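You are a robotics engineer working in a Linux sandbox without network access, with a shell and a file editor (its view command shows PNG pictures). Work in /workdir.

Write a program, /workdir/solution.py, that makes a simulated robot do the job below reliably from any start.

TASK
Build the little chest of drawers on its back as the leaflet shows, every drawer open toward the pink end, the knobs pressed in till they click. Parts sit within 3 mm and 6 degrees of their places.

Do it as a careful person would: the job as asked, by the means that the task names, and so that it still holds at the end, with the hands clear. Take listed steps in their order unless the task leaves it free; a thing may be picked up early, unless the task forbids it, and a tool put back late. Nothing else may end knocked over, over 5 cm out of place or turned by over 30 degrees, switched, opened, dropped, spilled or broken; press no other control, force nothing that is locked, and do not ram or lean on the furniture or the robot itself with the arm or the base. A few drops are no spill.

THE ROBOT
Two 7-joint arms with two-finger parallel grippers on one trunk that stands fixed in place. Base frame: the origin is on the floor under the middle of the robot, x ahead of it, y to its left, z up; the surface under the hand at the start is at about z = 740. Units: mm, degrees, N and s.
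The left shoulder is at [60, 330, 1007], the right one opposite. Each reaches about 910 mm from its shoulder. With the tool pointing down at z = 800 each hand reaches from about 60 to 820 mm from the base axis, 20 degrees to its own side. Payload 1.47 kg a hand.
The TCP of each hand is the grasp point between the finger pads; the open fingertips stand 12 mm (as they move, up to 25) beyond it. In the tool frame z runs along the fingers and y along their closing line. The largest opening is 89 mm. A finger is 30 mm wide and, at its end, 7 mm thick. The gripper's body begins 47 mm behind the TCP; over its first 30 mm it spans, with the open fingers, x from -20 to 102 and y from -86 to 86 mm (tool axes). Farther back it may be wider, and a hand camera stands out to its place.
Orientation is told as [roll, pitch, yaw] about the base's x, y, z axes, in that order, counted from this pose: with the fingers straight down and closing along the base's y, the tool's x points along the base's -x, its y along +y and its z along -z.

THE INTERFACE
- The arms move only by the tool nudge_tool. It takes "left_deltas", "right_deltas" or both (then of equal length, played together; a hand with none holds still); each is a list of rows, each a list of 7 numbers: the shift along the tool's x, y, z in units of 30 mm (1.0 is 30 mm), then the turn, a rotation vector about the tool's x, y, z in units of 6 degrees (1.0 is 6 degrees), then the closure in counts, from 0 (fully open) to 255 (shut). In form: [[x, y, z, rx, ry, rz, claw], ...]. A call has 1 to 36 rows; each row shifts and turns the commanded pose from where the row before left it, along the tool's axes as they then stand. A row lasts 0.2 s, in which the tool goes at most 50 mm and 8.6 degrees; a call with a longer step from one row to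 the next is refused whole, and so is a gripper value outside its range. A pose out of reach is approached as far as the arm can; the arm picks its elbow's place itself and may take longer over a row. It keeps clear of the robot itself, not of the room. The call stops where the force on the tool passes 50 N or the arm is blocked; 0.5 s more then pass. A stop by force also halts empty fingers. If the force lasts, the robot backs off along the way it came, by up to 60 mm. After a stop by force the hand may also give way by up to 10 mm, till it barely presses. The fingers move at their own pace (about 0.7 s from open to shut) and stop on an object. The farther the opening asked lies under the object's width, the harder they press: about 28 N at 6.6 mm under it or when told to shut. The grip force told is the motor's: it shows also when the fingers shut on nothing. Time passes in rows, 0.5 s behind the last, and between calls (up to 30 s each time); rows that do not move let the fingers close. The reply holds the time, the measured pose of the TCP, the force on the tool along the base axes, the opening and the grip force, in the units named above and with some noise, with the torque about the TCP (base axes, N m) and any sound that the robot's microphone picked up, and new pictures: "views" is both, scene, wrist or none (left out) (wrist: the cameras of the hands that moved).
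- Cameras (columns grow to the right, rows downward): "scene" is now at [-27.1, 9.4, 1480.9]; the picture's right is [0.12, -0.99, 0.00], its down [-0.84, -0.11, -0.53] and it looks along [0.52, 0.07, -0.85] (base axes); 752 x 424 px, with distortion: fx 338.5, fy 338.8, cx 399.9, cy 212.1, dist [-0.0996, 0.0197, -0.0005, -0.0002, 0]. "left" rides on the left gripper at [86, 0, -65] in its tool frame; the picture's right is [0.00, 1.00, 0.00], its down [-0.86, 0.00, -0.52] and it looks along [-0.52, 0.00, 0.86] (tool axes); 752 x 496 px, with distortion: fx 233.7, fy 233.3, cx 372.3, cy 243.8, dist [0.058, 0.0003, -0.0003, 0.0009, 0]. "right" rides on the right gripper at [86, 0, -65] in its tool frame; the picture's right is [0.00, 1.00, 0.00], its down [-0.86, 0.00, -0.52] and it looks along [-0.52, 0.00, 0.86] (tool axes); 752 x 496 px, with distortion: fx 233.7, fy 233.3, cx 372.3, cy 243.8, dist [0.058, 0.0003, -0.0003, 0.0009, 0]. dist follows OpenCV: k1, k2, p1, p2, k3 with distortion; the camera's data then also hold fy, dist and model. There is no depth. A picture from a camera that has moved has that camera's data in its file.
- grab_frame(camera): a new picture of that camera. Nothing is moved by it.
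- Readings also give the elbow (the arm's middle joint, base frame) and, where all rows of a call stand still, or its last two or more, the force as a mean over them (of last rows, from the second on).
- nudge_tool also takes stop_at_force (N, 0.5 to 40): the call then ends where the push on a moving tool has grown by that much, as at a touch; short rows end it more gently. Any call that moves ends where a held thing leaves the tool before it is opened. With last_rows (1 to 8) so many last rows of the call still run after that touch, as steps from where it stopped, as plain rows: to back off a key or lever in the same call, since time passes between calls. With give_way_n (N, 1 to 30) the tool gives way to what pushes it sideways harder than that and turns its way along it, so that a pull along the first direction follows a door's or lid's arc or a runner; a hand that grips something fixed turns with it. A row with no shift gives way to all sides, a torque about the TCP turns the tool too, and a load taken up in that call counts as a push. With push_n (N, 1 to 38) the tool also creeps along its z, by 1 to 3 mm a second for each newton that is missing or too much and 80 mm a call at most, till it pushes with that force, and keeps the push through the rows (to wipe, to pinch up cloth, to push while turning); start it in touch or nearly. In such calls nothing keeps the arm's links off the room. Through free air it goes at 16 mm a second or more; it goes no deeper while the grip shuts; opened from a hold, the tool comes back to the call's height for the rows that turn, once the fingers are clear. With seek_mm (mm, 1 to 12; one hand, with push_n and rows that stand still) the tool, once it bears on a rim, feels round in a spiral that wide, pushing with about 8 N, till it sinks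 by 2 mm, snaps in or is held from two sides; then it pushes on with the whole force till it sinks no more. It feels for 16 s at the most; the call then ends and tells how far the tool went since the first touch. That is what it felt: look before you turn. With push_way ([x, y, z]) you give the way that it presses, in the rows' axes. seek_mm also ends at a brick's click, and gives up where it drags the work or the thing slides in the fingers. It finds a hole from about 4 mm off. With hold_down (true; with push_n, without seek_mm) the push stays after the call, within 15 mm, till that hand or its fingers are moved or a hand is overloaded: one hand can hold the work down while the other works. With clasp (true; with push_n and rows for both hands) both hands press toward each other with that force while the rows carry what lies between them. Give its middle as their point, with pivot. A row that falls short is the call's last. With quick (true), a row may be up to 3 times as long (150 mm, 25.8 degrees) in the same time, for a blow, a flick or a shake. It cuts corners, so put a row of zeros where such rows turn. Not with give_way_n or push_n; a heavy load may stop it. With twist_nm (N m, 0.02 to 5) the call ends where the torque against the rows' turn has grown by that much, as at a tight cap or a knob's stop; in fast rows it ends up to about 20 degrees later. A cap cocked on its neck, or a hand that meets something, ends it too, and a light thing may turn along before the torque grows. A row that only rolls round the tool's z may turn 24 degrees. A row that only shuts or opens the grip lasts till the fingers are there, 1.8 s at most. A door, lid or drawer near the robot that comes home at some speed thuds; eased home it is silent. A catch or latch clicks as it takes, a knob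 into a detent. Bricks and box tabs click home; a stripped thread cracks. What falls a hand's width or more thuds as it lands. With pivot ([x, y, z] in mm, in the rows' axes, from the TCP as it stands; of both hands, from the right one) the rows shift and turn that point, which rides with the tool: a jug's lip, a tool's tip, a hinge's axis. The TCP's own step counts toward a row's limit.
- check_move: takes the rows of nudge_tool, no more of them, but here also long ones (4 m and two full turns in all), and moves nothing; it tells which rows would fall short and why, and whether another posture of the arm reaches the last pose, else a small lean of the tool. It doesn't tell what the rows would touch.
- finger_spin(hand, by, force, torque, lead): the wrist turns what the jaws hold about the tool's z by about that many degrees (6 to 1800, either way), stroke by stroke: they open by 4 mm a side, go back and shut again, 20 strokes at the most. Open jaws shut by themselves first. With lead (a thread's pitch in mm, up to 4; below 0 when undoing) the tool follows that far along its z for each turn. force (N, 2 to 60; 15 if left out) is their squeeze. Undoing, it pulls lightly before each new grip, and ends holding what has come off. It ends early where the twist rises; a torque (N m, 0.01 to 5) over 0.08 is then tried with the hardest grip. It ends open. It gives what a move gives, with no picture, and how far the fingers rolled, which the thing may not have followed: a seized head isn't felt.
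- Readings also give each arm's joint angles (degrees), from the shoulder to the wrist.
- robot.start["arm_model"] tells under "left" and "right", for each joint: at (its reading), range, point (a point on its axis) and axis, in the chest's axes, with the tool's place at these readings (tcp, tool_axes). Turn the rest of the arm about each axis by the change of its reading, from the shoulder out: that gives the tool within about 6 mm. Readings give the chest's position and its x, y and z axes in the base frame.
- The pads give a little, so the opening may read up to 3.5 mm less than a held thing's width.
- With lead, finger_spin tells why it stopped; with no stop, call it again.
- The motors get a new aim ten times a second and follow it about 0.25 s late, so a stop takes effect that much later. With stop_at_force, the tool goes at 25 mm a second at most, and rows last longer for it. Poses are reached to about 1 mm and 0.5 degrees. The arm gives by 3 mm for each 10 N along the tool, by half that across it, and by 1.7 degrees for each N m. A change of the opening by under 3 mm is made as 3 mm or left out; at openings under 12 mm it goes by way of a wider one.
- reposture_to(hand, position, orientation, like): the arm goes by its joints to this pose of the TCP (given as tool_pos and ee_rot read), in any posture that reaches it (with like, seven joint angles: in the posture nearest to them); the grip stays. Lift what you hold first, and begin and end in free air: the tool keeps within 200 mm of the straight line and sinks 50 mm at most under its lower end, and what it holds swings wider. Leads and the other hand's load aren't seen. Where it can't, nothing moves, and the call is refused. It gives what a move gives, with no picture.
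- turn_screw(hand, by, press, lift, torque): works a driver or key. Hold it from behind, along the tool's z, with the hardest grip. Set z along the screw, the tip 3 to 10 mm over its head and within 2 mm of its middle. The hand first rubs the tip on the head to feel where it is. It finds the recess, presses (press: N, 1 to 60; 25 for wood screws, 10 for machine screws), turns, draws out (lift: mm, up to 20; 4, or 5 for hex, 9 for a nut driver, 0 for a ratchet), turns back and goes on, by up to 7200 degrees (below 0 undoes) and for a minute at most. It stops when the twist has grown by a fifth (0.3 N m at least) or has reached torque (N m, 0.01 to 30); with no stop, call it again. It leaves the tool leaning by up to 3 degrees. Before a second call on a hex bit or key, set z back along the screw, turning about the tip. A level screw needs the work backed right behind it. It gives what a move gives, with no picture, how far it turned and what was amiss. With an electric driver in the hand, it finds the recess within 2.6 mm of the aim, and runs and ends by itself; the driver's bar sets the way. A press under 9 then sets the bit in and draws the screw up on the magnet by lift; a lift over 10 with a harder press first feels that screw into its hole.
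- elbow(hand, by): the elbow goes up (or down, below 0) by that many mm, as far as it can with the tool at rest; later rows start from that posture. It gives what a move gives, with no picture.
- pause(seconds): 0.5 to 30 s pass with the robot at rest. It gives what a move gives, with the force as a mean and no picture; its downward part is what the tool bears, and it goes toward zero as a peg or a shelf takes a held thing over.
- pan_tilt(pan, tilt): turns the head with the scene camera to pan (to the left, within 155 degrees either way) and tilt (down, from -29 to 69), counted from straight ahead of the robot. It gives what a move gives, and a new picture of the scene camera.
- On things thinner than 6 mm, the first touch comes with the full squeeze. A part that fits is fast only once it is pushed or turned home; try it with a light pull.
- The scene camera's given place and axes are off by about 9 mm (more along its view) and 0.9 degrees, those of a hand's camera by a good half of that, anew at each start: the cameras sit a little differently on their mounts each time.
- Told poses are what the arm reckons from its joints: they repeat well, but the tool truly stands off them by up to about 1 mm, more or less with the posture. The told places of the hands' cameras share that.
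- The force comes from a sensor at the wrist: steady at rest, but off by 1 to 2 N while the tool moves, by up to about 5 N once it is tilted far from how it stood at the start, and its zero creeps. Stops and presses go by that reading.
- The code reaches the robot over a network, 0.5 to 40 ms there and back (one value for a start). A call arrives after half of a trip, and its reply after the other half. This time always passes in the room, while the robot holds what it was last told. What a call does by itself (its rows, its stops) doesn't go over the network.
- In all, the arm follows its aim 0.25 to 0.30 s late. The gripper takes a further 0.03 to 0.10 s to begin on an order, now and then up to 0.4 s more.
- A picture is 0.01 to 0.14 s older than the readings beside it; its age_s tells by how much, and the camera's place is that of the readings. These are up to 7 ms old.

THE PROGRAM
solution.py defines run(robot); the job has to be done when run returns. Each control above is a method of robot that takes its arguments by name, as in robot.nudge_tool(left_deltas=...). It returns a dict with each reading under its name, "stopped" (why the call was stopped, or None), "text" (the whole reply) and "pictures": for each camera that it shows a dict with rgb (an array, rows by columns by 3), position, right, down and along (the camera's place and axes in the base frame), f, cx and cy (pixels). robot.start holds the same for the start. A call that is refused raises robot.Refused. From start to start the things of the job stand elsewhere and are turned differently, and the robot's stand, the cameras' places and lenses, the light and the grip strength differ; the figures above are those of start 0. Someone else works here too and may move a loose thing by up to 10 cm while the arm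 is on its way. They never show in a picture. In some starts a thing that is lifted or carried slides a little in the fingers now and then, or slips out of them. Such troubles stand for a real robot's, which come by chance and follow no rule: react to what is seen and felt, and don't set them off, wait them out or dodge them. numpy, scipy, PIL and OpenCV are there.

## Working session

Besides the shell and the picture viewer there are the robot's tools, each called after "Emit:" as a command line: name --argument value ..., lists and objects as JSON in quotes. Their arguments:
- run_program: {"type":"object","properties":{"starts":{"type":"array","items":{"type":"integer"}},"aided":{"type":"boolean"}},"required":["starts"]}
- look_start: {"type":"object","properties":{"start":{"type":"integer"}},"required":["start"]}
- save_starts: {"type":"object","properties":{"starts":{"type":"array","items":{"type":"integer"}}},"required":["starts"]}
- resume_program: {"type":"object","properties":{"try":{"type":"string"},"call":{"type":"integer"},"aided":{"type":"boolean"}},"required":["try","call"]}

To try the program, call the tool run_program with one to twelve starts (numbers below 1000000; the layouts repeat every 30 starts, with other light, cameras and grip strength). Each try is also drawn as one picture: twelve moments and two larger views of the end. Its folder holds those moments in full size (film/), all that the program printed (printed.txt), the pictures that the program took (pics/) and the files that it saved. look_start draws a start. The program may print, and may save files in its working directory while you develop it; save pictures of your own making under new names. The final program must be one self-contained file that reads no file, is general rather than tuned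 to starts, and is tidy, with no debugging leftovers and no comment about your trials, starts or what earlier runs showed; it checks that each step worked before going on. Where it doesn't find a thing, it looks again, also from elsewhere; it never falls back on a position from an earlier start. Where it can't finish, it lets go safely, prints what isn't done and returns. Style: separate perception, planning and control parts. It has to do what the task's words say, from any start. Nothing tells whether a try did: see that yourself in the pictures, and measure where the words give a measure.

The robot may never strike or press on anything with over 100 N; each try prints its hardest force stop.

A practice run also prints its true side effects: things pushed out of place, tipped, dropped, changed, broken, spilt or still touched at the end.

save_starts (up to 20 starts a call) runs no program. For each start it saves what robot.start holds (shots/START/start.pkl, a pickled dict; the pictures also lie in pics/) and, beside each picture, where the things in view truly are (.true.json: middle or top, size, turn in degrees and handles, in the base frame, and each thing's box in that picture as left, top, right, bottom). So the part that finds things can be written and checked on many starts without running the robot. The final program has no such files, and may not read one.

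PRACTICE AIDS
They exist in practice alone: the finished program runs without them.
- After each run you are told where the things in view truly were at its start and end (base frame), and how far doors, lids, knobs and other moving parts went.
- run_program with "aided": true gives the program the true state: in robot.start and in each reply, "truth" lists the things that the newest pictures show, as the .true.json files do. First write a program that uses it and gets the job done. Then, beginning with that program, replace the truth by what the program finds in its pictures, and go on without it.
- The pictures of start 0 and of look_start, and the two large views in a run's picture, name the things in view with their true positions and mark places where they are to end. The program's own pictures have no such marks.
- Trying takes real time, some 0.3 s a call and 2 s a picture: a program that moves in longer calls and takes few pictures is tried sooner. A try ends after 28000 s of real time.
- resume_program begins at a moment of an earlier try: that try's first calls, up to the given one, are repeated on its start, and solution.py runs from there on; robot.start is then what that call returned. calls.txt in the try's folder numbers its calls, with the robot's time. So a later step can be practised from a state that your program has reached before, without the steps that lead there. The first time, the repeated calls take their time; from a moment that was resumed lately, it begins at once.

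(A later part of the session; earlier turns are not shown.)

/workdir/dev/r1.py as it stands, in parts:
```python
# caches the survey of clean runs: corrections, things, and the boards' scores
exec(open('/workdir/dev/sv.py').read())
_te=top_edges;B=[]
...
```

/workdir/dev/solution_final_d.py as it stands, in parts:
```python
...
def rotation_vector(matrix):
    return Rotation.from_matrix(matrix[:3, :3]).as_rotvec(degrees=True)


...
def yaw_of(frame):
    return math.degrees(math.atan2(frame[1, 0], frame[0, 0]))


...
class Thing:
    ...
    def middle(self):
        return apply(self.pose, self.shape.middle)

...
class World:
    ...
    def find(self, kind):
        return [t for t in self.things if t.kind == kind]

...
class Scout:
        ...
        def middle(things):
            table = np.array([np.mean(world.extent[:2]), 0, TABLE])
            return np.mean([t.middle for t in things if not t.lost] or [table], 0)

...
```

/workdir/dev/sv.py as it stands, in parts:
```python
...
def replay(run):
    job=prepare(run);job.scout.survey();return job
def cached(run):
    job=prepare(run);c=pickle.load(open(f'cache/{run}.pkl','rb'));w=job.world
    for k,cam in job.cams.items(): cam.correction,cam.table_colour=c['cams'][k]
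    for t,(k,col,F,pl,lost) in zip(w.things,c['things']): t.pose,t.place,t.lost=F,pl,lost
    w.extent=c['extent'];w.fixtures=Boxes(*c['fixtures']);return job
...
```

```bash
cd /workdir && cat src/30_pictures.py | sed -n 1,251p
```

```text
# ======================================================================================
# Perception: pictures, and fitting the edges of a model to them
# ======================================================================================


def sample(image, pixels):
    """The image's values at fractional pixels."""
    flat = np.ascontiguousarray(pixels, np.float32).reshape(-1, 2)
    padded = np.zeros((-(-len(flat) // 1024) * 1024 or 1024, 2), np.float32)
    padded[:len(flat)] = flat
    values = cv2.remap(image, padded.reshape(-1, 1024, 2), None, cv2.INTER_LINEAR, borderMode=cv2.BORDER_REPLICATE)
    return values.reshape(len(padded), -1)[:len(flat)].reshape(pixels.shape[:-1] + image.shape[2:])


# Each paint is a line of hues (log red/green, log blue/green, counted from the table's), with a tolerance
# and the least brightness (log, counted from the table's).
PAINTS = {
    "table": ((0.0, 0.0), (0.0, 0.01), 0.06, -1.6),
    "pink": ((0.5, 0.2), (0.8, 0.27), 0.09, -2.0),
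    "white": ((0.17, 0.11), (0.26, 0.11), 0.05, -0.8),
    "teal": ((-0.3, 0.13), (-1.2, 0.22), 0.1, -2.2),
    "blue": ((0.05, 0.35), (-0.2, 0.9), 0.12, -2.2),
    "board": ((0.23, 0.0), (0.32, -0.07), 0.055, -1.4),
    "gold": ((0.34, -0.26), (0.52, -0.8), 0.08, -1.4),
    "wood": ((0.40, -0.11), (0.56, -0.42), 0.08, -2.0),
    "brass": ((0.22, -0.45), (0.62, -1.9), 0.19, -2.2),
    "mirroring brass": ((-0.25, -0.62), (0.85, -0.58), 0.17, -2.2),
    "glinting brass": ((0.21, -0.08), (0.33, -0.45), 0.08, 0.3),
}


class Camera:
    """What has been learnt about a camera: how it truly sits on its mount, and the table's colour in its pictures."""

    def __init__(self):
        self.correction = np.eye(4)
        self.table_colour = np.log([100.0, 120.0, 101.0])

    def balance(self, logs):
        """Takes the table's colour from a picture that shows enough of it."""
        logs = logs[::4, ::4].reshape(-1, 3)
        hues = logs[:, ::2] - logs[:, 1:2]
        green = (np.abs(hues.sum(1) + 0.36) < 0.15) & (np.abs(hues[:, 0] - hues[:, 1]) < 0.45) & (logs[:, 1] > 3.7)
        if green.mean() > 0.08:
            hue = np.median(hues[green], 0)
            green &= np.linalg.norm(hues - hue, axis=1) < 0.07
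            self.table_colour = np.median(logs[green, 1]) + np.insert(np.median(hues[green], 0), 1, 0)


class Picture:
    """A picture with its camera's pose; `tool` and `screens` are the hand and what it hides."""

    def __init__(self, data, camera, tool=None, screens=None):
        self.rgb = np.asarray(data["rgb"])
        self.camera, self.tool, self.screens = camera, tool, screens or Boxes()
        self.told = rigid(pose(data["position"], np.array([data["right"], data["down"], data["along"]]).T))
        self.focal = np.array([data["f"], data.get("fy", data["f"])], float)
        self.centre = np.array([data["cx"], data["cy"]], float)
        self.dist = np.array(data.get("dist", np.zeros(5)), float)
        self.smooth = cv2.GaussianBlur(self.rgb.astype(np.float32), (0, 0), 0.6)
        logs = np.log(self.smooth + 2)
        camera.balance(logs)
        logs -= camera.table_colour.astype(np.float32)
        self.hues, self.brightness = logs[..., ::2] - logs[..., 1:2], logs.max(2)
        self._tensors, self._robot = {}, None

    @property
    def frame(self):
        return self.told @ self.camera.correction

    @property
    def eye(self):
        return self.frame[:3, 3]

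    def project(self, points, frame=None):
        frame = self.frame if frame is None else frame
        local = (np.asarray(points, float) - frame[:3, 3]) @ frame[:3, :3]
        depth = np.maximum(local[..., 2], 1e-3)
        x, y = np.clip(local[..., 0] / depth, -2.5, 2.5), np.clip(local[..., 1] / depth, -2.5, 2.5)
        k1, k2, p1, p2, k3 = self.dist
        r2 = x * x + y * y
        radial = 1 + r2 * (k1 + r2 * (k2 + r2 * k3))
        bent = np.stack([x * radial + 2 * p1 * x * y + p2 * (r2 + 2 * x * x),
                         y * radial + p1 * (r2 + 2 * y * y) + 2 * p2 * x * y], -1)
        return bent * self.focal + self.centre

    def rays(self, pixels):
        matrix = np.array([[self.focal[0], 0, self.centre[0]], [0, self.focal[1], self.centre[1]], [0, 0, 1]])
        criteria = (cv2.TERM_CRITERIA_COUNT, 25, 0)
        flat = cv2.undistortPointsIter(np.asarray(pixels, float).reshape(-1, 1, 2), matrix, self.dist, None, None,
                                       criteria).reshape(-1, 2)
        return unit(np.c_[flat, np.ones(len(flat))] @ self.frame[:3, :3].T)

    def on_level(self, pixels, height):
        """Where the rays through these pixels meet a level plane."""
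        rays = self.rays(pixels)
        return self.eye + rays * ((height - self.eye[2]) / np.minimum(rays[:, 2], -1e-3))[:, None]

    def inside(self, pixels, margin=4):
        height, width = self.rgb.shape[:2]
        return ((pixels > margin) & (pixels < np.array([width, height]) - 1 - margin)).all(-1)

    def shows(self, points, screens=None):
        """Whether each point is in the picture and hidden neither by the hand nor by the screens."""
        ahead = (points - self.eye) @ self.frame[:3, 2] > 10
        seen = ahead & self.inside(self.project(points))
        for boxes in (self.screens, screens):
            if boxes is not None and seen.any():
                seen[seen] = boxes.reach(self.eye, points[seen]) >= 1
        return seen

    def cover(self, boxes):
        """A mask of the pixels that these boxes fill."""
        mask = np.zeros(self.rgb.shape[:2], np.uint8)
        lattice = np.array(list(itertools.product(np.linspace(-1, 1, 6), repeat=3)))
        for frame, half in zip(boxes.frames, boxes.halves):
            points = apply(frame, lattice * half)
            local = apply(inverse(self.frame), points)
            points = points[local[:, 2] > 0.3 * np.abs(local[:, :2]).max(1) + 2]
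            if len(points):
                cv2.fillConvexPoly(mask, cv2.convexHull(np.round(self.project(points)).astype(np.int32)), 1)
        return mask

    def open_pixels(self, boxes):
        """A mask of the pixels that neither the robot nor these boxes fill."""
        if self._robot is None or self._robot[0] is not self.camera.correction:
            self._robot = self.camera.correction, cv2.dilate(self.cover(self.screens), np.ones((7, 7)))
        mask = (1 - (self._robot[1] | self.cover(boxes))).astype(np.float32)
        mask[[0, 1, -2, -1]] = mask[:, [0, 1, -2, -1]] = 0
        return mask

    def witness(self, points, paints, open_pixels):
        """For each point: how surely the picture has one of the paints there, and whether it is in open view."""
        pixels = self.project(points)
        seen = sample(open_pixels, pixels) * ((points - self.eye) @ self.frame[:3, 2] > 10)
        return self.painted(pixels, paints) * seen, seen

    def painted(self, pixels, paints):
        """How surely each pixel shows one of the paints, from 0 to 1."""
        hues, brightness = sample(self.hues, pixels), sample(self.brightness, pixels)
        result = np.zeros(brightness.shape)
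        for paint in paints:
            start, end, tolerance, darkest = PAINTS[paint]
            way, offset = np.subtract(end, start), hues - start
            distance = np.linalg.norm(offset - np.clip(offset @ way / (way @ way), 0, 1)[..., None] * way, axis=-1)
            result = np.maximum(result, np.clip(np.minimum(3 - 2 * distance / tolerance,
                                                           (brightness - darkest) * 4), 0, 1))
        return result

    def edge_strength(self, pixels, normals, blur=0.0):
        """How plainly an edge across each normal shows at the pixels, or within about `blur` of them; from 0 to 1."""
        if blur not in self._tensors:
            gx, gy = (cv2.Sobel(self.smooth, cv2.CV_32F, dx, 1 - dx, scale=1 / 8) for dx in (1, 0))
            tensor = np.dstack([(gx * gx).sum(2), (gx * gy).sum(2), (gy * gy).sum(2)])
            self._tensors[blur] = cv2.GaussianBlur(tensor, (0, 0), blur) * math.hypot(1, blur) if blur else tensor
        xx, xy, yy = np.moveaxis(sample(self._tensors[blur], pixels), -1, 0)
        nx, ny = normals[..., 0], normals[..., 1]
        across = np.maximum(xx * nx * nx + 2 * xy * nx * ny + yy * ny * ny, 0)
        strength = np.maximum(np.sqrt(across) - np.sqrt(np.maximum(xx + yy - across, 0)), 0)
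        return strength / (strength + 8)


class Outline:
    """The edge points of a shape that one picture shows, and where they were found in it."""

    def __init__(self, picture, shape, frame, screens=None):
        self.picture = picture
        points, tangents = shape.points, shape.tangents
        blocks = shape.boxes.grown(-0.2).moved(frame)
        seen = picture.shows(apply(frame, points), blocks + screens if screens else blocks)
        points, tangents = points[seen], tangents[seen]
        along = picture.project(apply(frame, points + tangents)) - picture.project(apply(frame, points))
        scale = picture.focal[0] / np.linalg.norm(apply(frame, points) - picture.eye, axis=1)
        clear = np.linalg.norm(along, axis=1) > 0.25 * scale
        self.points, self.along = points[clear], unit(along[clear])
        self.normals = self.along[:, ::-1] * (1, -1)
        self.found = self.weights = np.zeros(len(self.points))

    def strength(self, frames):
        """The summed edge strength for each of many poses."""
        return self.picture.edge_strength(self.picture.project(apply_each(frames, self.points)), self.normals).sum(1)

    def match(self, frame, reach):
        """Looks for the edges within `reach` pixels across the model's edges."""
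        if not len(self.points):
            return self
        pixels = self.picture.project(apply(frame, self.points))
        steps = np.arange(-reach - 1, reach + 1.01, 0.5)
        grid = (pixels[:, None, None] + steps[:, None, None] * self.normals[:, None, None]
                + np.array([-1.5, -0.5, 0.5, 1.5])[:, None] * self.along[:, None, None])
        profile = sample(self.picture.smooth, grid).mean(2)
        slope = np.linalg.norm(profile[:, 2:] - profile[:, :-2], axis=2)
        middle = slope[:, 1:-1]
        peaks = (middle >= slope[:, :-2]) & (middle >= slope[:, 2:])
        merit = peaks * np.sqrt(middle) * np.exp(-0.5 * (steps[2:-2] / (0.7 * reach)) ** 2)
        rows, best = np.arange(len(pixels)), merit.argmax(1)
        before, top, after = (slope[rows, best + k] for k in range(3))
        offset = steps[best + 2] + 0.25 * np.clip((after - before) / np.maximum(2 * top - before - after, 1e-6), -1, 1)
        self.found = (pixels * self.normals).sum(1) + offset
        self.weights = peaks[rows, best] * np.clip((top - 2.5) / 8, 0, 1)
        return self

    def errors(self, frame, camera_frame=None):
        """How many pixels each model edge lies off the edge found."""
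        return (self.picture.project(apply(frame, self.points), camera_frame) * self.normals).sum(1) - self.found


def minimise(errors, weights, spread, start=None, rounds=4, tolerance=0.5):
    """Robust least squares on pixel errors; `spread` is how far each unknown may be from zero."""
    spread = np.asarray(spread, float)
    values = np.zeros(len(spread)) if start is None else np.array(start, float)
    free = np.flatnonzero(spread > 0)
    base = errors(values)
    slopes = np.stack([(errors(values + 0.01 * np.eye(len(values))[k]) - base) / 0.01 for k in free], 1)
    step = np.zeros(len(free))
    for _ in range(rounds):
        trust = weights / (1 + ((base + slopes @ step) / tolerance) ** 2)
        normal = slopes.T @ (slopes * trust[:, None]) + np.diag(spread[free] ** -2.0)
        step = -np.linalg.solve(normal, slopes.T @ (trust * base) + values[free] / spread[free] ** 2)
    values[free] += step
    return values


def search_pose(pictures, shape, frame, pivot, ranges, screens=None):
    """The pose with the plainest edges among offsets in the pivot's axes; ranges: {axis: (half span, step)}."""
    outlines = [Outline(p, shape, frame, screens) for p in pictures]
    ticks = [np.arange(-ranges[k][0], ranges[k][0] + 1e-6, ranges[k][1]) if k in ranges else [0.0] for k in range(6)]
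    frames = pivot @ twists(np.array(list(itertools.product(*ticks)))) @ inverse(pivot) @ frame
    batches = np.array_split(frames, len(frames) // 500 + 1)
    merit = sum(np.concatenate([o.strength(b) for b in batches]) for o in outlines if len(o.points))
    return frames[np.argmax(merit)] if np.ndim(merit) else frame


def fit_pose(pictures, shape, frame, pivot, spread, screens=None, prior=None):
    """Refines a pose on the edges, by offsets in the pivot's axes. Gives it with the share of the edges that agree."""
    local = inverse(pivot) @ (frame if prior is None else prior)
    offset = inverse(pivot) @ frame @ inverse(local)
    values = np.r_[offset[:3, 3], rotation_vector(offset)]
    for reach in (2.5, 1.5, 1.5):
        outlines = [Outline(p, shape, frame, screens).match(frame, reach) for p in pictures]
        if sum(len(o.points) for o in outlines) < 12:
            return frame, 0.0
        weights = np.concatenate([o.weights for o in outlines])

        def errors(v, outlines=outlines):
            return np.concatenate([o.errors(pivot @ twist(v) @ local) for o in outlines])

        values = minimise(errors, weights, spread, values)
        frame = pivot @ twist(values) @ local
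    return frame, float(np.mean((np.abs(errors(values)) < 0.8) & (weights > 0.15)))
```

```bash
cd /workdir && cat dev/raw.py dev/x_log.py dev/x_common.py dev/pv.py; head -1 dev/tmp_t1.py; for r in 199 201 205; do ls runs/080_start$r; ls runs/080_start$r/pics | wc -l; done; ls runs/080_start199/pics | sed -n 1,6p; cat runs/080_start199/pics/*left.json | head -30 | tr -d '\n ' | cut -c1-600
```

```text
import sys,glob,numpy as np,cv2
run,ids=sys.argv[1],sys.argv[2].split(',');k=float(sys.argv[3]);b=[int(x) for x in sys.argv[4].split(',')] if len(sys.argv)>4 else [0,0,752,496];n=int(sys.argv[5]) if len(sys.argv)>5 else 2
R=[]
for i in ids:
    im=cv2.imread(glob.glob(f'/workdir/runs/{run}/pics/{int(i):03d}_*.png')[0])[b[1]:b[3],b[0]:b[2]]
    im=cv2.resize(im,None,fx=k,fy=k,interpolation=cv2.INTER_CUBIC);cv2.putText(im,i,(5,22),0,0.7,(0,0,255),2);R.append(im)
while len(R)%n: R.append(R[0]*0)
cv2.imwrite('/workdir/v/a.png',np.vstack([np.hstack(R[i:i+n]) for i in range(0,len(R),n)]))

import time as _time, traceback as _tb
_out=open('dev.txt','w');_state={'rig':None,'n':0,'truth':None,'job':None};SNAP=[]
def note(*a):
    r=_state['rig'];_out.write('%4d %4.0fs cpu%4.0f p%-3d '%(_state['n'],r.readings['time_s'] if r else 0,_time.process_time(),len(LOG)-1)+' '.join(str(x) for x in a)+'\n');_out.flush()
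def vec(F): return np.r_[F[:3,3],rotation_vector(F)]
def short(s): return None if not s else s[:75]
_call=Rig.call
def call(self,control,**k):
    _state['rig']=self;_state['n']+=1
    try: r=_call(self,control,**k)
    except Failed as e: _state['n']-=1;note('REFUSED',str(e)[25:90],k.get('hand') and self.readings[k['hand']+'_joint angles'],np.round(k.get('like',0)),np.round(k.get('position',0)),np.round(k.get('orientation',0)));raise
    t=r.get('truth')
    if t: _state['truth']=t['things'] if isinstance(t,dict) else t
    h=re.findall(r"^heard: (.*)",r.get('text',''),re.M)
    if h: note('HEARD',h)
    h=re.findall(r'^(.*(?:leant|struck|rammed|touched|bump).*)$',r.get('text',''),re.M)
    if h: note('LEANT',h)
    if r.get('stopped') and 'as much as was asked' not in r['stopped']: note('STOP',control,r['stopped'][:160])
    return r
Rig.call=call
def terr(thing,F=None):
    F=thing.pose if F is None else F
    try: c=[t for t in truth_things(_state['truth'] or []) if t.kind==thing.kind and t.colour==thing.colour]
    except Exception: return ''
    if not c: return ''
    m=apply(F,thing.shape.middle);t=min(c,key=lambda t:np.linalg.norm(t.middle-m))
    return 'terr %s %.1f'%(m-t.middle,wrap(yaw_of(F)-yaw_of(t.pose),360 if thing.kind=='drawer' else 180) if thing.kind!='knob' else gap(F,t.pose)[1])
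def wrapm(cls,name,fmt,before=None):
    f=getattr(cls,name)
    def g(self,*a,**k):
        b=before(self,*a,**k) if before else None
        r=f(self,*a,**k)
        s=fmt(self,r,b,*a,**k)
        if s: note(s)
        return r
    setattr(cls,name,g)
def snap(tag):
    j=_state['job'];SNAP.append((len(LOG)-1,tag,[(t.kind,t.colour,t.pose.copy(),t.place,t.lost) for t in j.world.things]))
_fit0=Tracker._fit
def _fit1(self,*a,**k):
    r=_fit0(self,*a,**k);_state['merit']=r[1];return r
Tracker._fit=_fit1
wrapm(Tracker,'follow',lambda s,r,b,t,p:(snap('follow'),f'follow {t} {r} m{_state["merit"]:.2f} d{gap(b,t.pose)[0]:.1f}/{gap(b,t.pose)[1]:.1f} {terr(t)} {_state.pop("uneven","")}')[1],lambda s,t,p:t.pose.copy())
wrapm(Tracker,'seek',lambda s,r,b,t,*a:(snap('seek'),f'seek {t} {r} {t.middle} up{t.pose[2,:3]} {terr(t)}')[1])
wrapm(Tracker,'held_pose',lambda s,r,b,t,p,o:(snap('held'),f'held{len(p)} {t} d{vec(shift(z=-15)@inverse(p[0].tool)@r@inverse(b)@p[0].tool@shift(z=15))} {terr(t,r)}')[1],lambda s,t,p,o:t.pose.copy())
wrapm(Tracker,'height_over_seat',lambda s,r,b,t,p:f'height {t} {r}')
def _pl(s,r,b,t,*a):
    if r is None: return 'PLAN none' if t else None
    G=GRIPS[r.thing.kind]
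    return f'PLAN {r.action} {r.thing} {r.thing.middle} {r.hand.side} g{G.index(r.grip) if r.grip in G else "-"} c{r.cost:.1f} '+(f'place {r.place[:2,3]} {yaw_of(r.place):.0f}' if r.place is not None else f'spot {r.spot[:3,3]}')+(f' HANDOVER g{G.index(r.second)}' if r.second else '')
wrapm(MovePlanner,'next_move',_pl);wrapm(MovePlanner,'onward',_pl)
_ff=Tracker._fit_freely
def _ff1(self,*a):
    r=_ff(self,*a);_state.setdefault('free',[]).append(round(float(r[1]),2));return r
Tracker._fit_freely=_ff1
wrapm(Tracker,'seek_anyhow',lambda s,r,b,t,p,n,re:(snap('anyhow'),f'anyhow {t} {r} {t.middle} up{t.pose[2,:3]} {terr(t)} P{[x.index for x in p]} near{n.round()} {_state.pop("free",0)}')[1])
_fu=face_unevenness
def face_unevenness(p,F,side,sc):
    r=_fu(p,F,side,sc)
    if r is not None: _state.setdefault('uneven',set()).add(round(r,3))
    return r
def _mv(s,r,b,*t,**k):
    if 'stop_at_force' in k: return f'  guard {k["stop_at_force"]} {"stop" if r else "free"} err{err(s,t[-1])} F{s.force}'
wrapm(Hand,'move',_mv)
wrapm(Hand,'press',lambda s,r,b,f,**k:f'  press {f} {k} d{s.tool[:3,3]-b} F{s.force}',lambda s,*a,**k:s.tool[:3,3])
wrapm(Hand,'set_opening',lambda s,r,b,o:f'  shut {s.opening} g{s._reading("finger_force")}' if o<b-3 and (o==0 or s._reading('finger_force')>3) else None,lambda s,o:s.opening)
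wrapm(Scout,'travel',lambda s,r,b,h,t,*a,**k:f'  at {h.side} {t[:3,3].round()} q{h.joints.round()}' if a else None)
_cal=calibrate_on_holes
def calibrate_on_holes(p,d):
    r=_cal(p,d);note('calibrated',r,[vec(c.correction) for c in dict.fromkeys(x.camera for x in p)]);return r
_F=Failed.__init__
def _Fi(self,m):
    _F(self,m)
    if 'was refused' not in m: note('FAILED',m[:200]);snap('failed')
Failed.__init__=_Fi
_J=Job.__init__
def _Ji(self,robot): _J(self,robot);_state['job']=self
Job.__init__=_Ji
STATES={}
def cams_of(j): return dict(scene=j.rig.head,left=j.rig.hands[0].camera,right=j.rig.hands[1].camera)
def save_state(j):
    w=j.world;m=j.scout.motion
    STATES[_state['n']]=dict(things=[(t.kind,t.colour,t.pose.copy(),t.place,t.lost) for t in w.things],cams={k:(c.correction,c.table_colour) for k,c in cams_of(j).items()},
        hands=[(h.aim,h.claw,m.parking[h]) for h in j.rig.hands],nviews=len(CL)-1,readings={k:v for k,v in j.rig.readings.items() if k not in('pictures','truth')})
CL=[]
wrapm(Clutter,'add',lambda s,r,b,*a:CL.append((np.packbits(s.bare>0.6),s.seen.copy())))
def plain_views(j): return CL
_st=Job._step
def _step(self,*a,**k):
    if all(h.load is None for h in self.rig.hands): save_state(self);note('STATE',_state['n'])
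    try: return _st(self,*a,**k)
    except (ArithmeticError,ValueError,cv2.error): note('Error',_tb.format_exc());raise
Job._step=_step
if 'RESUME' in globals():
    _S=pickle.load(open(f'/workdir/runs/{RESUME[0]}/state.pkl','rb'));_R=_S['states'][RESUME[1]];_state['n']=RESUME[2]
    _Ri=Rig.__init__
    def _Ri2(self,robot):
        class W:
            start=_R['readings'];Refused=robot.Refused
            def __getattr__(s,k): return getattr(robot,k)
        _Ri(self,W());_state['rig']=self
    Rig.__init__=_Ri2
    def _restore(self):
        j=_state['job'];w=j.world;cams=cams_of(j)
        for t,(k,c,F,pl,lost) in zip(w.things,_R['things']): t.pose,t.place,t.lost=F,pl,lost
        if not any(x[0]=='rack' for x in _R['things']):
            D=[F for k,c,F,pl,lost in _S['states'][min(_S['states'])]['things'] if k in DIVIDERS];w.rack.pose=flat_pose(*np.mean(D,0)[:2,3],TABLE,yaw_of(D[0]));w.rack.lost=False
        w.extent=_S['extent'];w.fixtures=Boxes(*_S['fixtures'])
        for h,(aim,claw,park) in zip(j.rig.hands,_R['hands']): h.aim,h.claw=aim,claw;self.motion.parking[h]=park
        for k,c in cams.items(): c.correction,c.table_colour=_R['cams'][k]
        c=w.clutter=Clutter([],w);b,c.seen=_S['views'][_R['nviews']];c.bare[:]=np.unpackbits(b)[:c.bare.size].reshape(c.bare.shape)
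        w.clutter.add([],w)
    Scout.survey=_restore
_stage0=Job._stage
def _stage1(self,kind):
    if 'RESUME' in globals() and not self.world.loose(kind) and not _state.get('began'): return True
    _state['began']=True
    return _stage0(self,kind) and kind!=globals().get('STOP_AFTER')
Job._stage=_stage1
_run=run
def run(robot):
    try: _run(robot)
    except Exception: note(_tb.format_exc());print('EXC',_tb.format_exc()[-300:])
    finally:
        w=_state['job'].world;note('END',__import__('resource').getrusage(0).ru_maxrss//1000,'MB',[str(t) for t in w.things if t.place is None])
        pickle.dump(dict(states=STATES,views=plain_views(_state['job']),extent=w.extent,fixtures=(w.fixtures.frames,w.fixtures.halves)),open('state.pkl','wb'))
        dump_log(dict(snap=SNAP,extent=w.extent,fixtures=(w.fixtures.frames,w.fixtures.halves),clutter=None if w.clutter is None else w.clutter.field.astype(np.float16)))

import pickle
np.set_printoptions(suppress=True,precision=2,linewidth=200)
KINDS={'gold chest back':'back','blue chest sleeve':'sleeve','two-slot divider':'long divider','one-slot divider':'cross divider','drawer knob':'knob'}
def truth_things(items):
    out=[]
    for t in items:
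        c=np.array(t['centre'],float);n=t['name']
        if n=='drawer knob':
            a=rotation((0,0,t['yaw']))[:,0];F=pose(c-6.5*a,np.array([UP,np.cross(-a,UP),-a]).T);out.append(Thing('knob',F))
        elif n in KINDS or n.endswith('little drawer'):
            k=KINDS.get(n,'drawer');out.append(Thing(k,flat_pose(c[0],c[1],c[2]-t['size'][2]/2,t['yaw']),n.split()[0] if k=='drawer' else None))
    return out
def truth_world(items):
    w=World();w.things=[];seen=set()
    for t in truth_things(items):
        key=tuple(np.round(t.middle))
        if key not in seen: seen.add(key);w.things.append(t)
    l=w.find('long divider');x0,y0=l[0].pose[:2,3] if l else (489,300)
    w.fixtures=Boxes.spanning((-400,1400,y0+180,y0+400,0,2500),(x0+39,x0+79,y0-520,y0-302,740,752))+Boxes.spanning((0,200,-203,203,0,290)).moved(shift(x0+130,y0-142,740)@turn(y=25))
    return w
def travel(pl,h,target,also=()):
    q,c=pl.stance(h,[target,*also],h.opening,h.cargo)
    if q is None: print('no stance',h.side,target[:3,3]);return False
    r=pl.route(h,q)
    if r is None: print('no route');return False
    t0=h.rig.readings['time_s']
    for k,j in enumerate(r):
        s=h.reposture(j,target if k==len(r)-1 else None)
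        if s or np.abs(h.joints-j).max()>4: print('  rep',s,j,h.joints-j)
    print(h.side,'at',target[:3,3],'q',np.round(q),'cost %.1f'%c,'n',len(r),'dt %.1f'%(h.rig.readings['time_s']-t0))
    return True
def err(h,T=None):
    T=h.aim if T is None else T
    return np.r_[h.tool[:3,3]-T[:3,3],rotation_vector(h.tool[:3,:3]@T[:3,:3].T)]
LOG=[]
_init=Picture.__init__
def _logged(self,data,camera,tool=None,screens=None):
    _init(self,data,camera,tool,screens);self.index=len(LOG)
    LOG.append(dict(position=np.array(data['position']),tool=tool,screens=(self.screens.frames,self.screens.halves),correction=camera.correction.copy()))
def dump_log(extra=None): pickle.dump((LOG,extra),open('log.pkl','wb'))
Picture.__init__=_logged
# usage: pv.py run idx[,idx..] [k] [crop x0,y0,x1,y1] [noov]
exec(open('dev/base.py').read())
class Lazy:
    def __init__(s,d):
        s.log,s.ex=pickle.load(open(d+'/log.pkl','rb'));s.files=[];k=0
        files=[(f[:-5],np.array(json.load(open(f))['position'])) for f in sorted(glob.glob(d+'/pics/*.json'),key=lambda f:(int(os.path.basename(f).split('_')[0]),f)) if 'true' not in f]
        for e in s.log:
            c=[i for i,(f,p) in enumerate(files) if np.abs(p-e['position']).max()<.06 and (i>=k or 'pics/000' in f)]
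            s.files.append(files[c[0]][0] if c else None);k=max(k,c[0]+1) if c else k
        try: s.cams=list(pickle.load(open(d+'/state.pkl','rb'))['states'].values())[0]['cams']
        except Exception: s.cams={}
    def __len__(s): return len(s.log)
    def __getitem__(s,i):
        e,f=s.log[i],s.files[i];c=Camera();c.correction=e['correction'];name=f.split('_')[-1]
        if name in s.cams: c.table_colour=s.cams[name][1]
        p=Picture(vt.load(f),c,e['tool'],Boxes(*e['screens']));p.name=name;p.file=f;p.index=i;return p
def open_run(d):
    P=Lazy(d);return P,P.ex
def world_at(ex,i,first=False):
    s=[x for x in ex['snap'] if x[0]<=i];s=s[-1] if not first else [x for x in ex['snap'] if x[0]>=i][0]
    w=World();w.things=[];w.extent=ex['extent'];w.fixtures=Boxes(*ex['fixtures'])
    for k,c,F,pl,lost in s[2]: t=Thing(k,F,c,lost);t.place=pl;w.things.append(t)
    w.rack=(w.find('rack') or [w.rack])[0]
    return w
if __name__=='__main__' and len(sys.argv)>2 and sys.argv[0].endswith('pv.py'):
    P,ex=open_run('runs/'+sys.argv[1]);k=int(sys.argv[3]) if len(sys.argv)>3 else 1;box=[int(v) for v in sys.argv[4].split(',')] if len(sys.argv)>4 and ',' in sys.argv[4] else None;ims=[]
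    for i in map(int,sys.argv[2].split(',')):
        w=world_at(ex,i);p=P[i];it=[] if 'noov' in sys.argv else [(t.shape,t.pose,w.solids([t]).grown(-.2)) if t.kind!='knob' else apply(t.pose,[(0,0,0),(0,0,-17.5)]) for t in w.things if not t.lost]
        ims.append(overlay(p,it,k,box,0.8))
    vt.save('v/a.png',grid(ims,min(len(ims),max(1,1600//ims[0].shape[1]))))
class FR:
    def __init__(s,st): s.start=st
def offline(d,i,first=False):
    P,ex=open_run('runs/'+d);w=world_at(ex,i,first);n=int(d.split('start')[1])%30
    rig=Rig(FR(pickle.load(open(f'shots/{n}/start.pkl','rb'))));mo=MotionPlanner(w,rig.hands)
    if ex['clutter'] is not None: w.clutter=Clutter.__new__(Clutter);w.clutter.grid=Grid(2.0);w.clutter.field=ex['clutter'].astype(np.float32)
    for h in rig.hands: mo.parking[h]=mo.stance(h,[tool_down(290,h.arm.shoulder[1]*.97,TABLE+350,math.copysign(90,h.arm.shoulder[1]))])[0]
    return P,w,mo,MovePlanner(w,mo)
exec(open('/workdir/dev/pv.py').read().split("if __name__")[0]+"class FR:"+open('/workdir/dev/pv.py').read().split("class FR:")[1])
calls.txt
film
film.png
pics
printed.txt
solution.py
390
calls.txt
film
film.png
pics
printed.txt
solution.py
242
calls.txt
film
film.png
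pics
printed.txt
solution.py
776
000_left.json
000_left.png
000_right.json
000_right.png
000_scene.json
000_scene.png
{"position":[310.2,239.8,1117.4],"right":[0.0002,1.0,0.0015],"down":[0.856,-0.001,0.517],"along":[0.517,0.0011,-0.856],"f":233.7,"cx":372.3,"cy":243.8,"fy":233.3,"dist":[0.058,0.0003,-0.0003,0.0009,0],"model":"radial","age_s":0.049}{"position":[574.6,265.2,1033.9],"right":[-0.985,-0.1725,-0.0018],"down":[-0.1486,0.8428,0.5173],"along":[-0.0877,0.5098,-0.8558],"f":233.7,"cx":372.3,"cy":243.8,"fy":233.3,"dist":[0.058,0.0003,-0.0003,0.0009,0],"model":"radial","age_s":0.042}{"position":[460.1,-57.0,974.0],"right":[-0.7092,0.7051,-0.0022],"down":[0.6012,0.6065,0.5202],"along":[0.3681,0.3676,-0.8541
```

```bash
cd /workdir && ls runs/080_start199/pics/*.png | tail -24 | xargs -n1 basename | tr '\n' ' '; echo; ls runs/080_start205/pics/*.png | tail -30 | xargs -n1 basename | tr '\n' ' '; echo; tail -32 runs/080_start199/calls.txt | cut -c1-170; python3 dev/raw.py 080_start199 $(ls runs/080_start199/pics/*.png | tail -6 | xargs -n1 basename | cut -d_ -f1 | tr '\n' ',' | sed 's/,$//') 0.8 0,0,752,496 3
```

```text
738_right.png 742_right.png 746_right.png 751_left.png 753_left.png 759_right.png 762_right.png 765_right.png 769_right.png 772_right.png 777_left.png 784_right.png 787_right.png 790_right.png 794_right.png 797_right.png 802_left.png 808_right.png 811_right.png 814_right.png 819_right.png 822_right.png 827_left.png 829_left.png 
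874_left.png 880_left.png 884_left.png 887_left.png 891_left.png 894_left.png 902_right.png 911_left.png 914_left.png 917_left.png 921_scene.png 924_left.png 927_left.png 930_left.png 932_left.png 935_left.png 941_left.png 945_left.png 948_left.png 956_right.png 966_left.png 969_left.png 972_left.png 976_scene.png 979_left.png 982_left.png 985_left.png 987_left.png 990_left.png 996_left.png 
742 1500.2 s nudge_tool
743 1500.9 s nudge_tool
744 1502.4 s nudge_tool
745 1503.2 s nudge_tool
746 1505.2 s reposture_to
747 1507.2 s reposture_to
748 1509.6 s reposture_to
749 1510.3 s nudge_tool
750 1512.3 s reposture_to
751 1514.1 s reposture_to
752 1514.9 s nudge_tool
753 1517.7 s reposture_to
754 1520.3 s reposture_to
755 1521.1 s nudge_tool
756 1528.0 s reposture_to
757 1530.3 s reposture_to
758 1532.6 s reposture_to
759 1533.4 s nudge_tool
760 1536.0 s reposture_to
761 1538.4 s reposture_to
762 1539.2 s nudge_tool
763 1546.4 s reposture_to
764 1549.0 s reposture_to
765 1551.6 s reposture_to
766 1553.2 s nudge_tool
767 1554.0 s nudge_tool
768 1555.4 s nudge_tool
769 1556.2 s nudge_tool
770 1557.7 s nudge_tool
771 1558.8 s nudge_tool
772 1561.4 s reposture_to
773 1563.2 s reposture_to
```

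View /workdir/v/a.png

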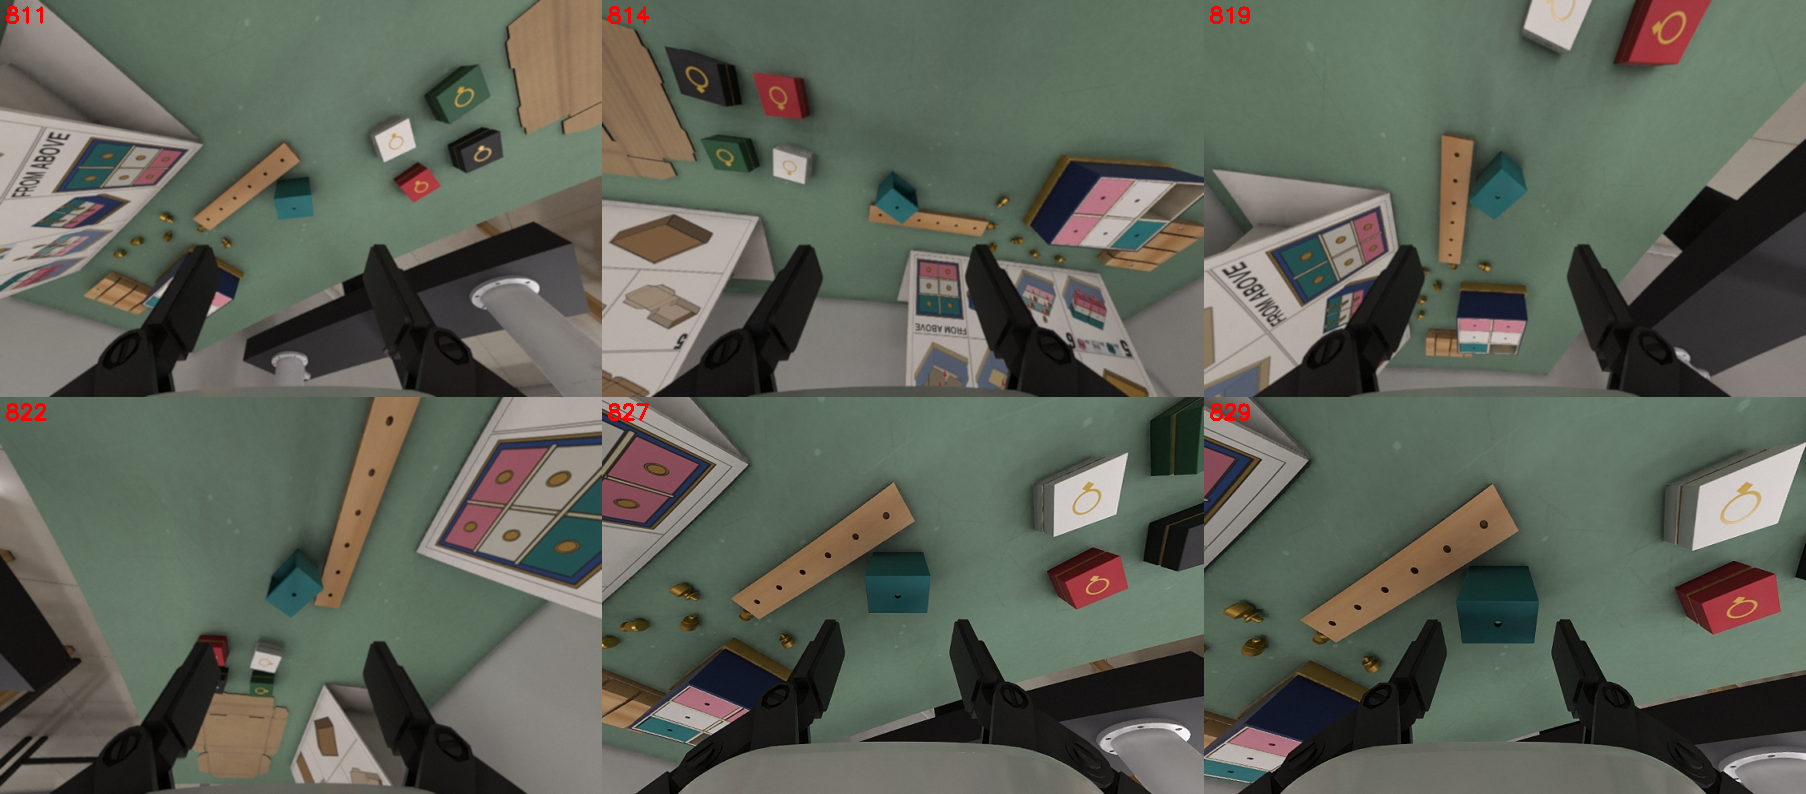

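```bash
cd /workdir && cat dev/base.py | head -30; cat > dev/q1.py <<'E'
exec(open('/workdir/dev/sv.py').read())
run=sys.argv[1]
job=replay(run);w=job.world
pickle.dump(dict(cams={k:(c.correction,c.table_colour) for k,c in job.cams.items()},things=[(t.kind,t.colour,t.pose,t.place,t.lost) for t in w.things],extent=w.extent,fixtures=(w.fixtures.frames,w.fixtures.halves)),open(f'cache/{run}.pkl','wb'))
print(run,[np.round(np.r_[c.correction[:3,3],rotation_vector(c.correction)],1) for c in job.cams.values()])
for t in w.find('drawer'): print(t,t.middle.round(),round(yaw_of(t.pose)),t.lost)
E
for r in 199 201 205; do (python3 dev/q1.py 080_start$r > /tmp/q$r.txt 2>&1 &) ; done; nproc; sleep 45; cat /tmp/q199.txt /tmp/q201.txt /tmp/q205.txt;  ls runs/080_start205/pics/*.png | xargs -n1 basename | sort -n | tail -16 | tr '\n' ' '; python3 dev/raw.py 080_start205 $(ls runs/080_start205/pics/*.png | xargs -n1 basename | sort -n | grep -v scene| tail -12 | cut -d_ -f1 | tr '\n' ',' | sed 's/,$//') 0.6 0,0,752,496 4
```

```text
import glob,sys,pickle,json,time,os
os.chdir('/workdir')
for _f in sorted(glob.glob('src/*.py')): exec(compile(open(_f).read(),_f,'exec'))
sys.path.insert(0,'dev'); import vt
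np.set_printoptions(suppress=True,precision=2,linewidth=170)
def overlay(p,items,k=2,box=None,gamma=1):
    im=cv2.resize(p.rgb,None,fx=k,fy=k,interpolation=cv2.INTER_CUBIC)
    if gamma!=1: im=(255*(im/255.)**gamma).astype(np.uint8)
    for it in items:
        if isinstance(it,np.ndarray): uv=p.project(it);col=(255,255,0)
        else: o=Outline(p,*it);uv=p.project(apply(it[1],o.points));col=(255,0,0)
        for u in uv: cv2.circle(im,(int(round((u[0]+.5)*k-.5)),int(round((u[1]+.5)*k-.5))),1 if k>2 else 0,col,-1)
    if box: im=im[box[1]*k:box[3]*k,box[0]*k:box[2]*k]
    return im
def box_edges(B,sp=2):
    out=[]
    for F,h in zip(B.frames,B.halves):
        for a,b in np.array(wire_box(h[0],h[1],-h[2],h[2])):
            out.append(apply(F,np.linspace(a,b,int(np.linalg.norm(a-b)/sp)+2)))
    return np.concatenate(out)
def grid(ims,n):
    h=max(i.shape[0] for i in ims);w=max(i.shape[1] for i in ims)
    ims=[np.pad(i,((0,h-i.shape[0]),(0,w-i.shape[1]),(0,0))) for i in ims]
    ims=ims+[ims[0]*0]*(-len(ims)%n)
    return np.vstack([np.hstack(ims[i:i+n]) for i in range(0,len(ims),n)])
exec(open('dev/x_common.py').read())
def load_run(d):
    """pictures of a run in the order taken, with fresh cameras"""
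    log,extra=pickle.load(open(d+'/log.pkl','rb'));cams={k:Camera() for k in ('scene','left','right')};out=[]
    files=[(f[:-5],np.array(json.load(open(f))['position'])) for f in sorted(glob.glob(d+'/pics/*.json')) if 'true' not in f]
2
080_start199 [array([-0.3, -1.6, -0.1,  0.4, -0.1, -0.1]), array([ 2.4,  3.2, -7.2,  0.3, -0.2,  0. ]), array([ 2.7, -6.5, -2.9, -0.4,  0.5, -0.1])]
pink drawer [451.  37. 770.] 53 False
pink drawer [520.  15. 770.] -94 False
teal drawer [378. -56. 770.] 70 False
teal drawer [ 590. -133.  770.] -122 False
white drawer [ 504. -154.  770.] -95 False
white drawer [588. -25. 770.] 162 False
080_start201 [array([ 1.9,  0.6, -0.4, -0.1,  0.4,  0. ]), array([-1.8, -7.1, -3.3, -0.1,  0.6, -0.1]), array([ 3.3,  0. , 18.2, -0.9,  0.1, -0.2])]
pink drawer [410. 104. 770.] -19 False
pink drawer [500.  67. 770.] -103 False
teal drawer [ 453. -119.  770.] 71 False
teal drawer [ 517. -111.  770.] -91 False
white drawer [550. -40. 770.] -31 False
white drawer [425.  -4. 770.] 9 False
080_start205 [array([ 3.3,  0.2,  8.9, -0.2,  0.2, -0.1]), array([  1.5,   4.9, -12.2,  -0.2,  -0.1,  -0.3]), array([-1.2,  1.9, -7.3, -0.2, -0.5,  0.1])]
pink drawer [360. -45. 770.] -100 False
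pink drawer [435. -30. 770.] -46 False
teal drawer [ 368. -222.  770.] 30 False
teal drawer [ 290. -239.  770.] -66 False
white drawer [ 341. -126.  770.] -103 False
white drawer [280. -35. 770.] -68 False
1618_left.png 1621_left.png 1625_scene.png 1628_left.png 1631_left.png 1634_left.png 1636_left.png 1639_left.png 1645_left.png 1649_left.png 1652_left.png 1656_left.png 1659_left.png 1667_right.png 1673_right.png 1680_right.png 
```

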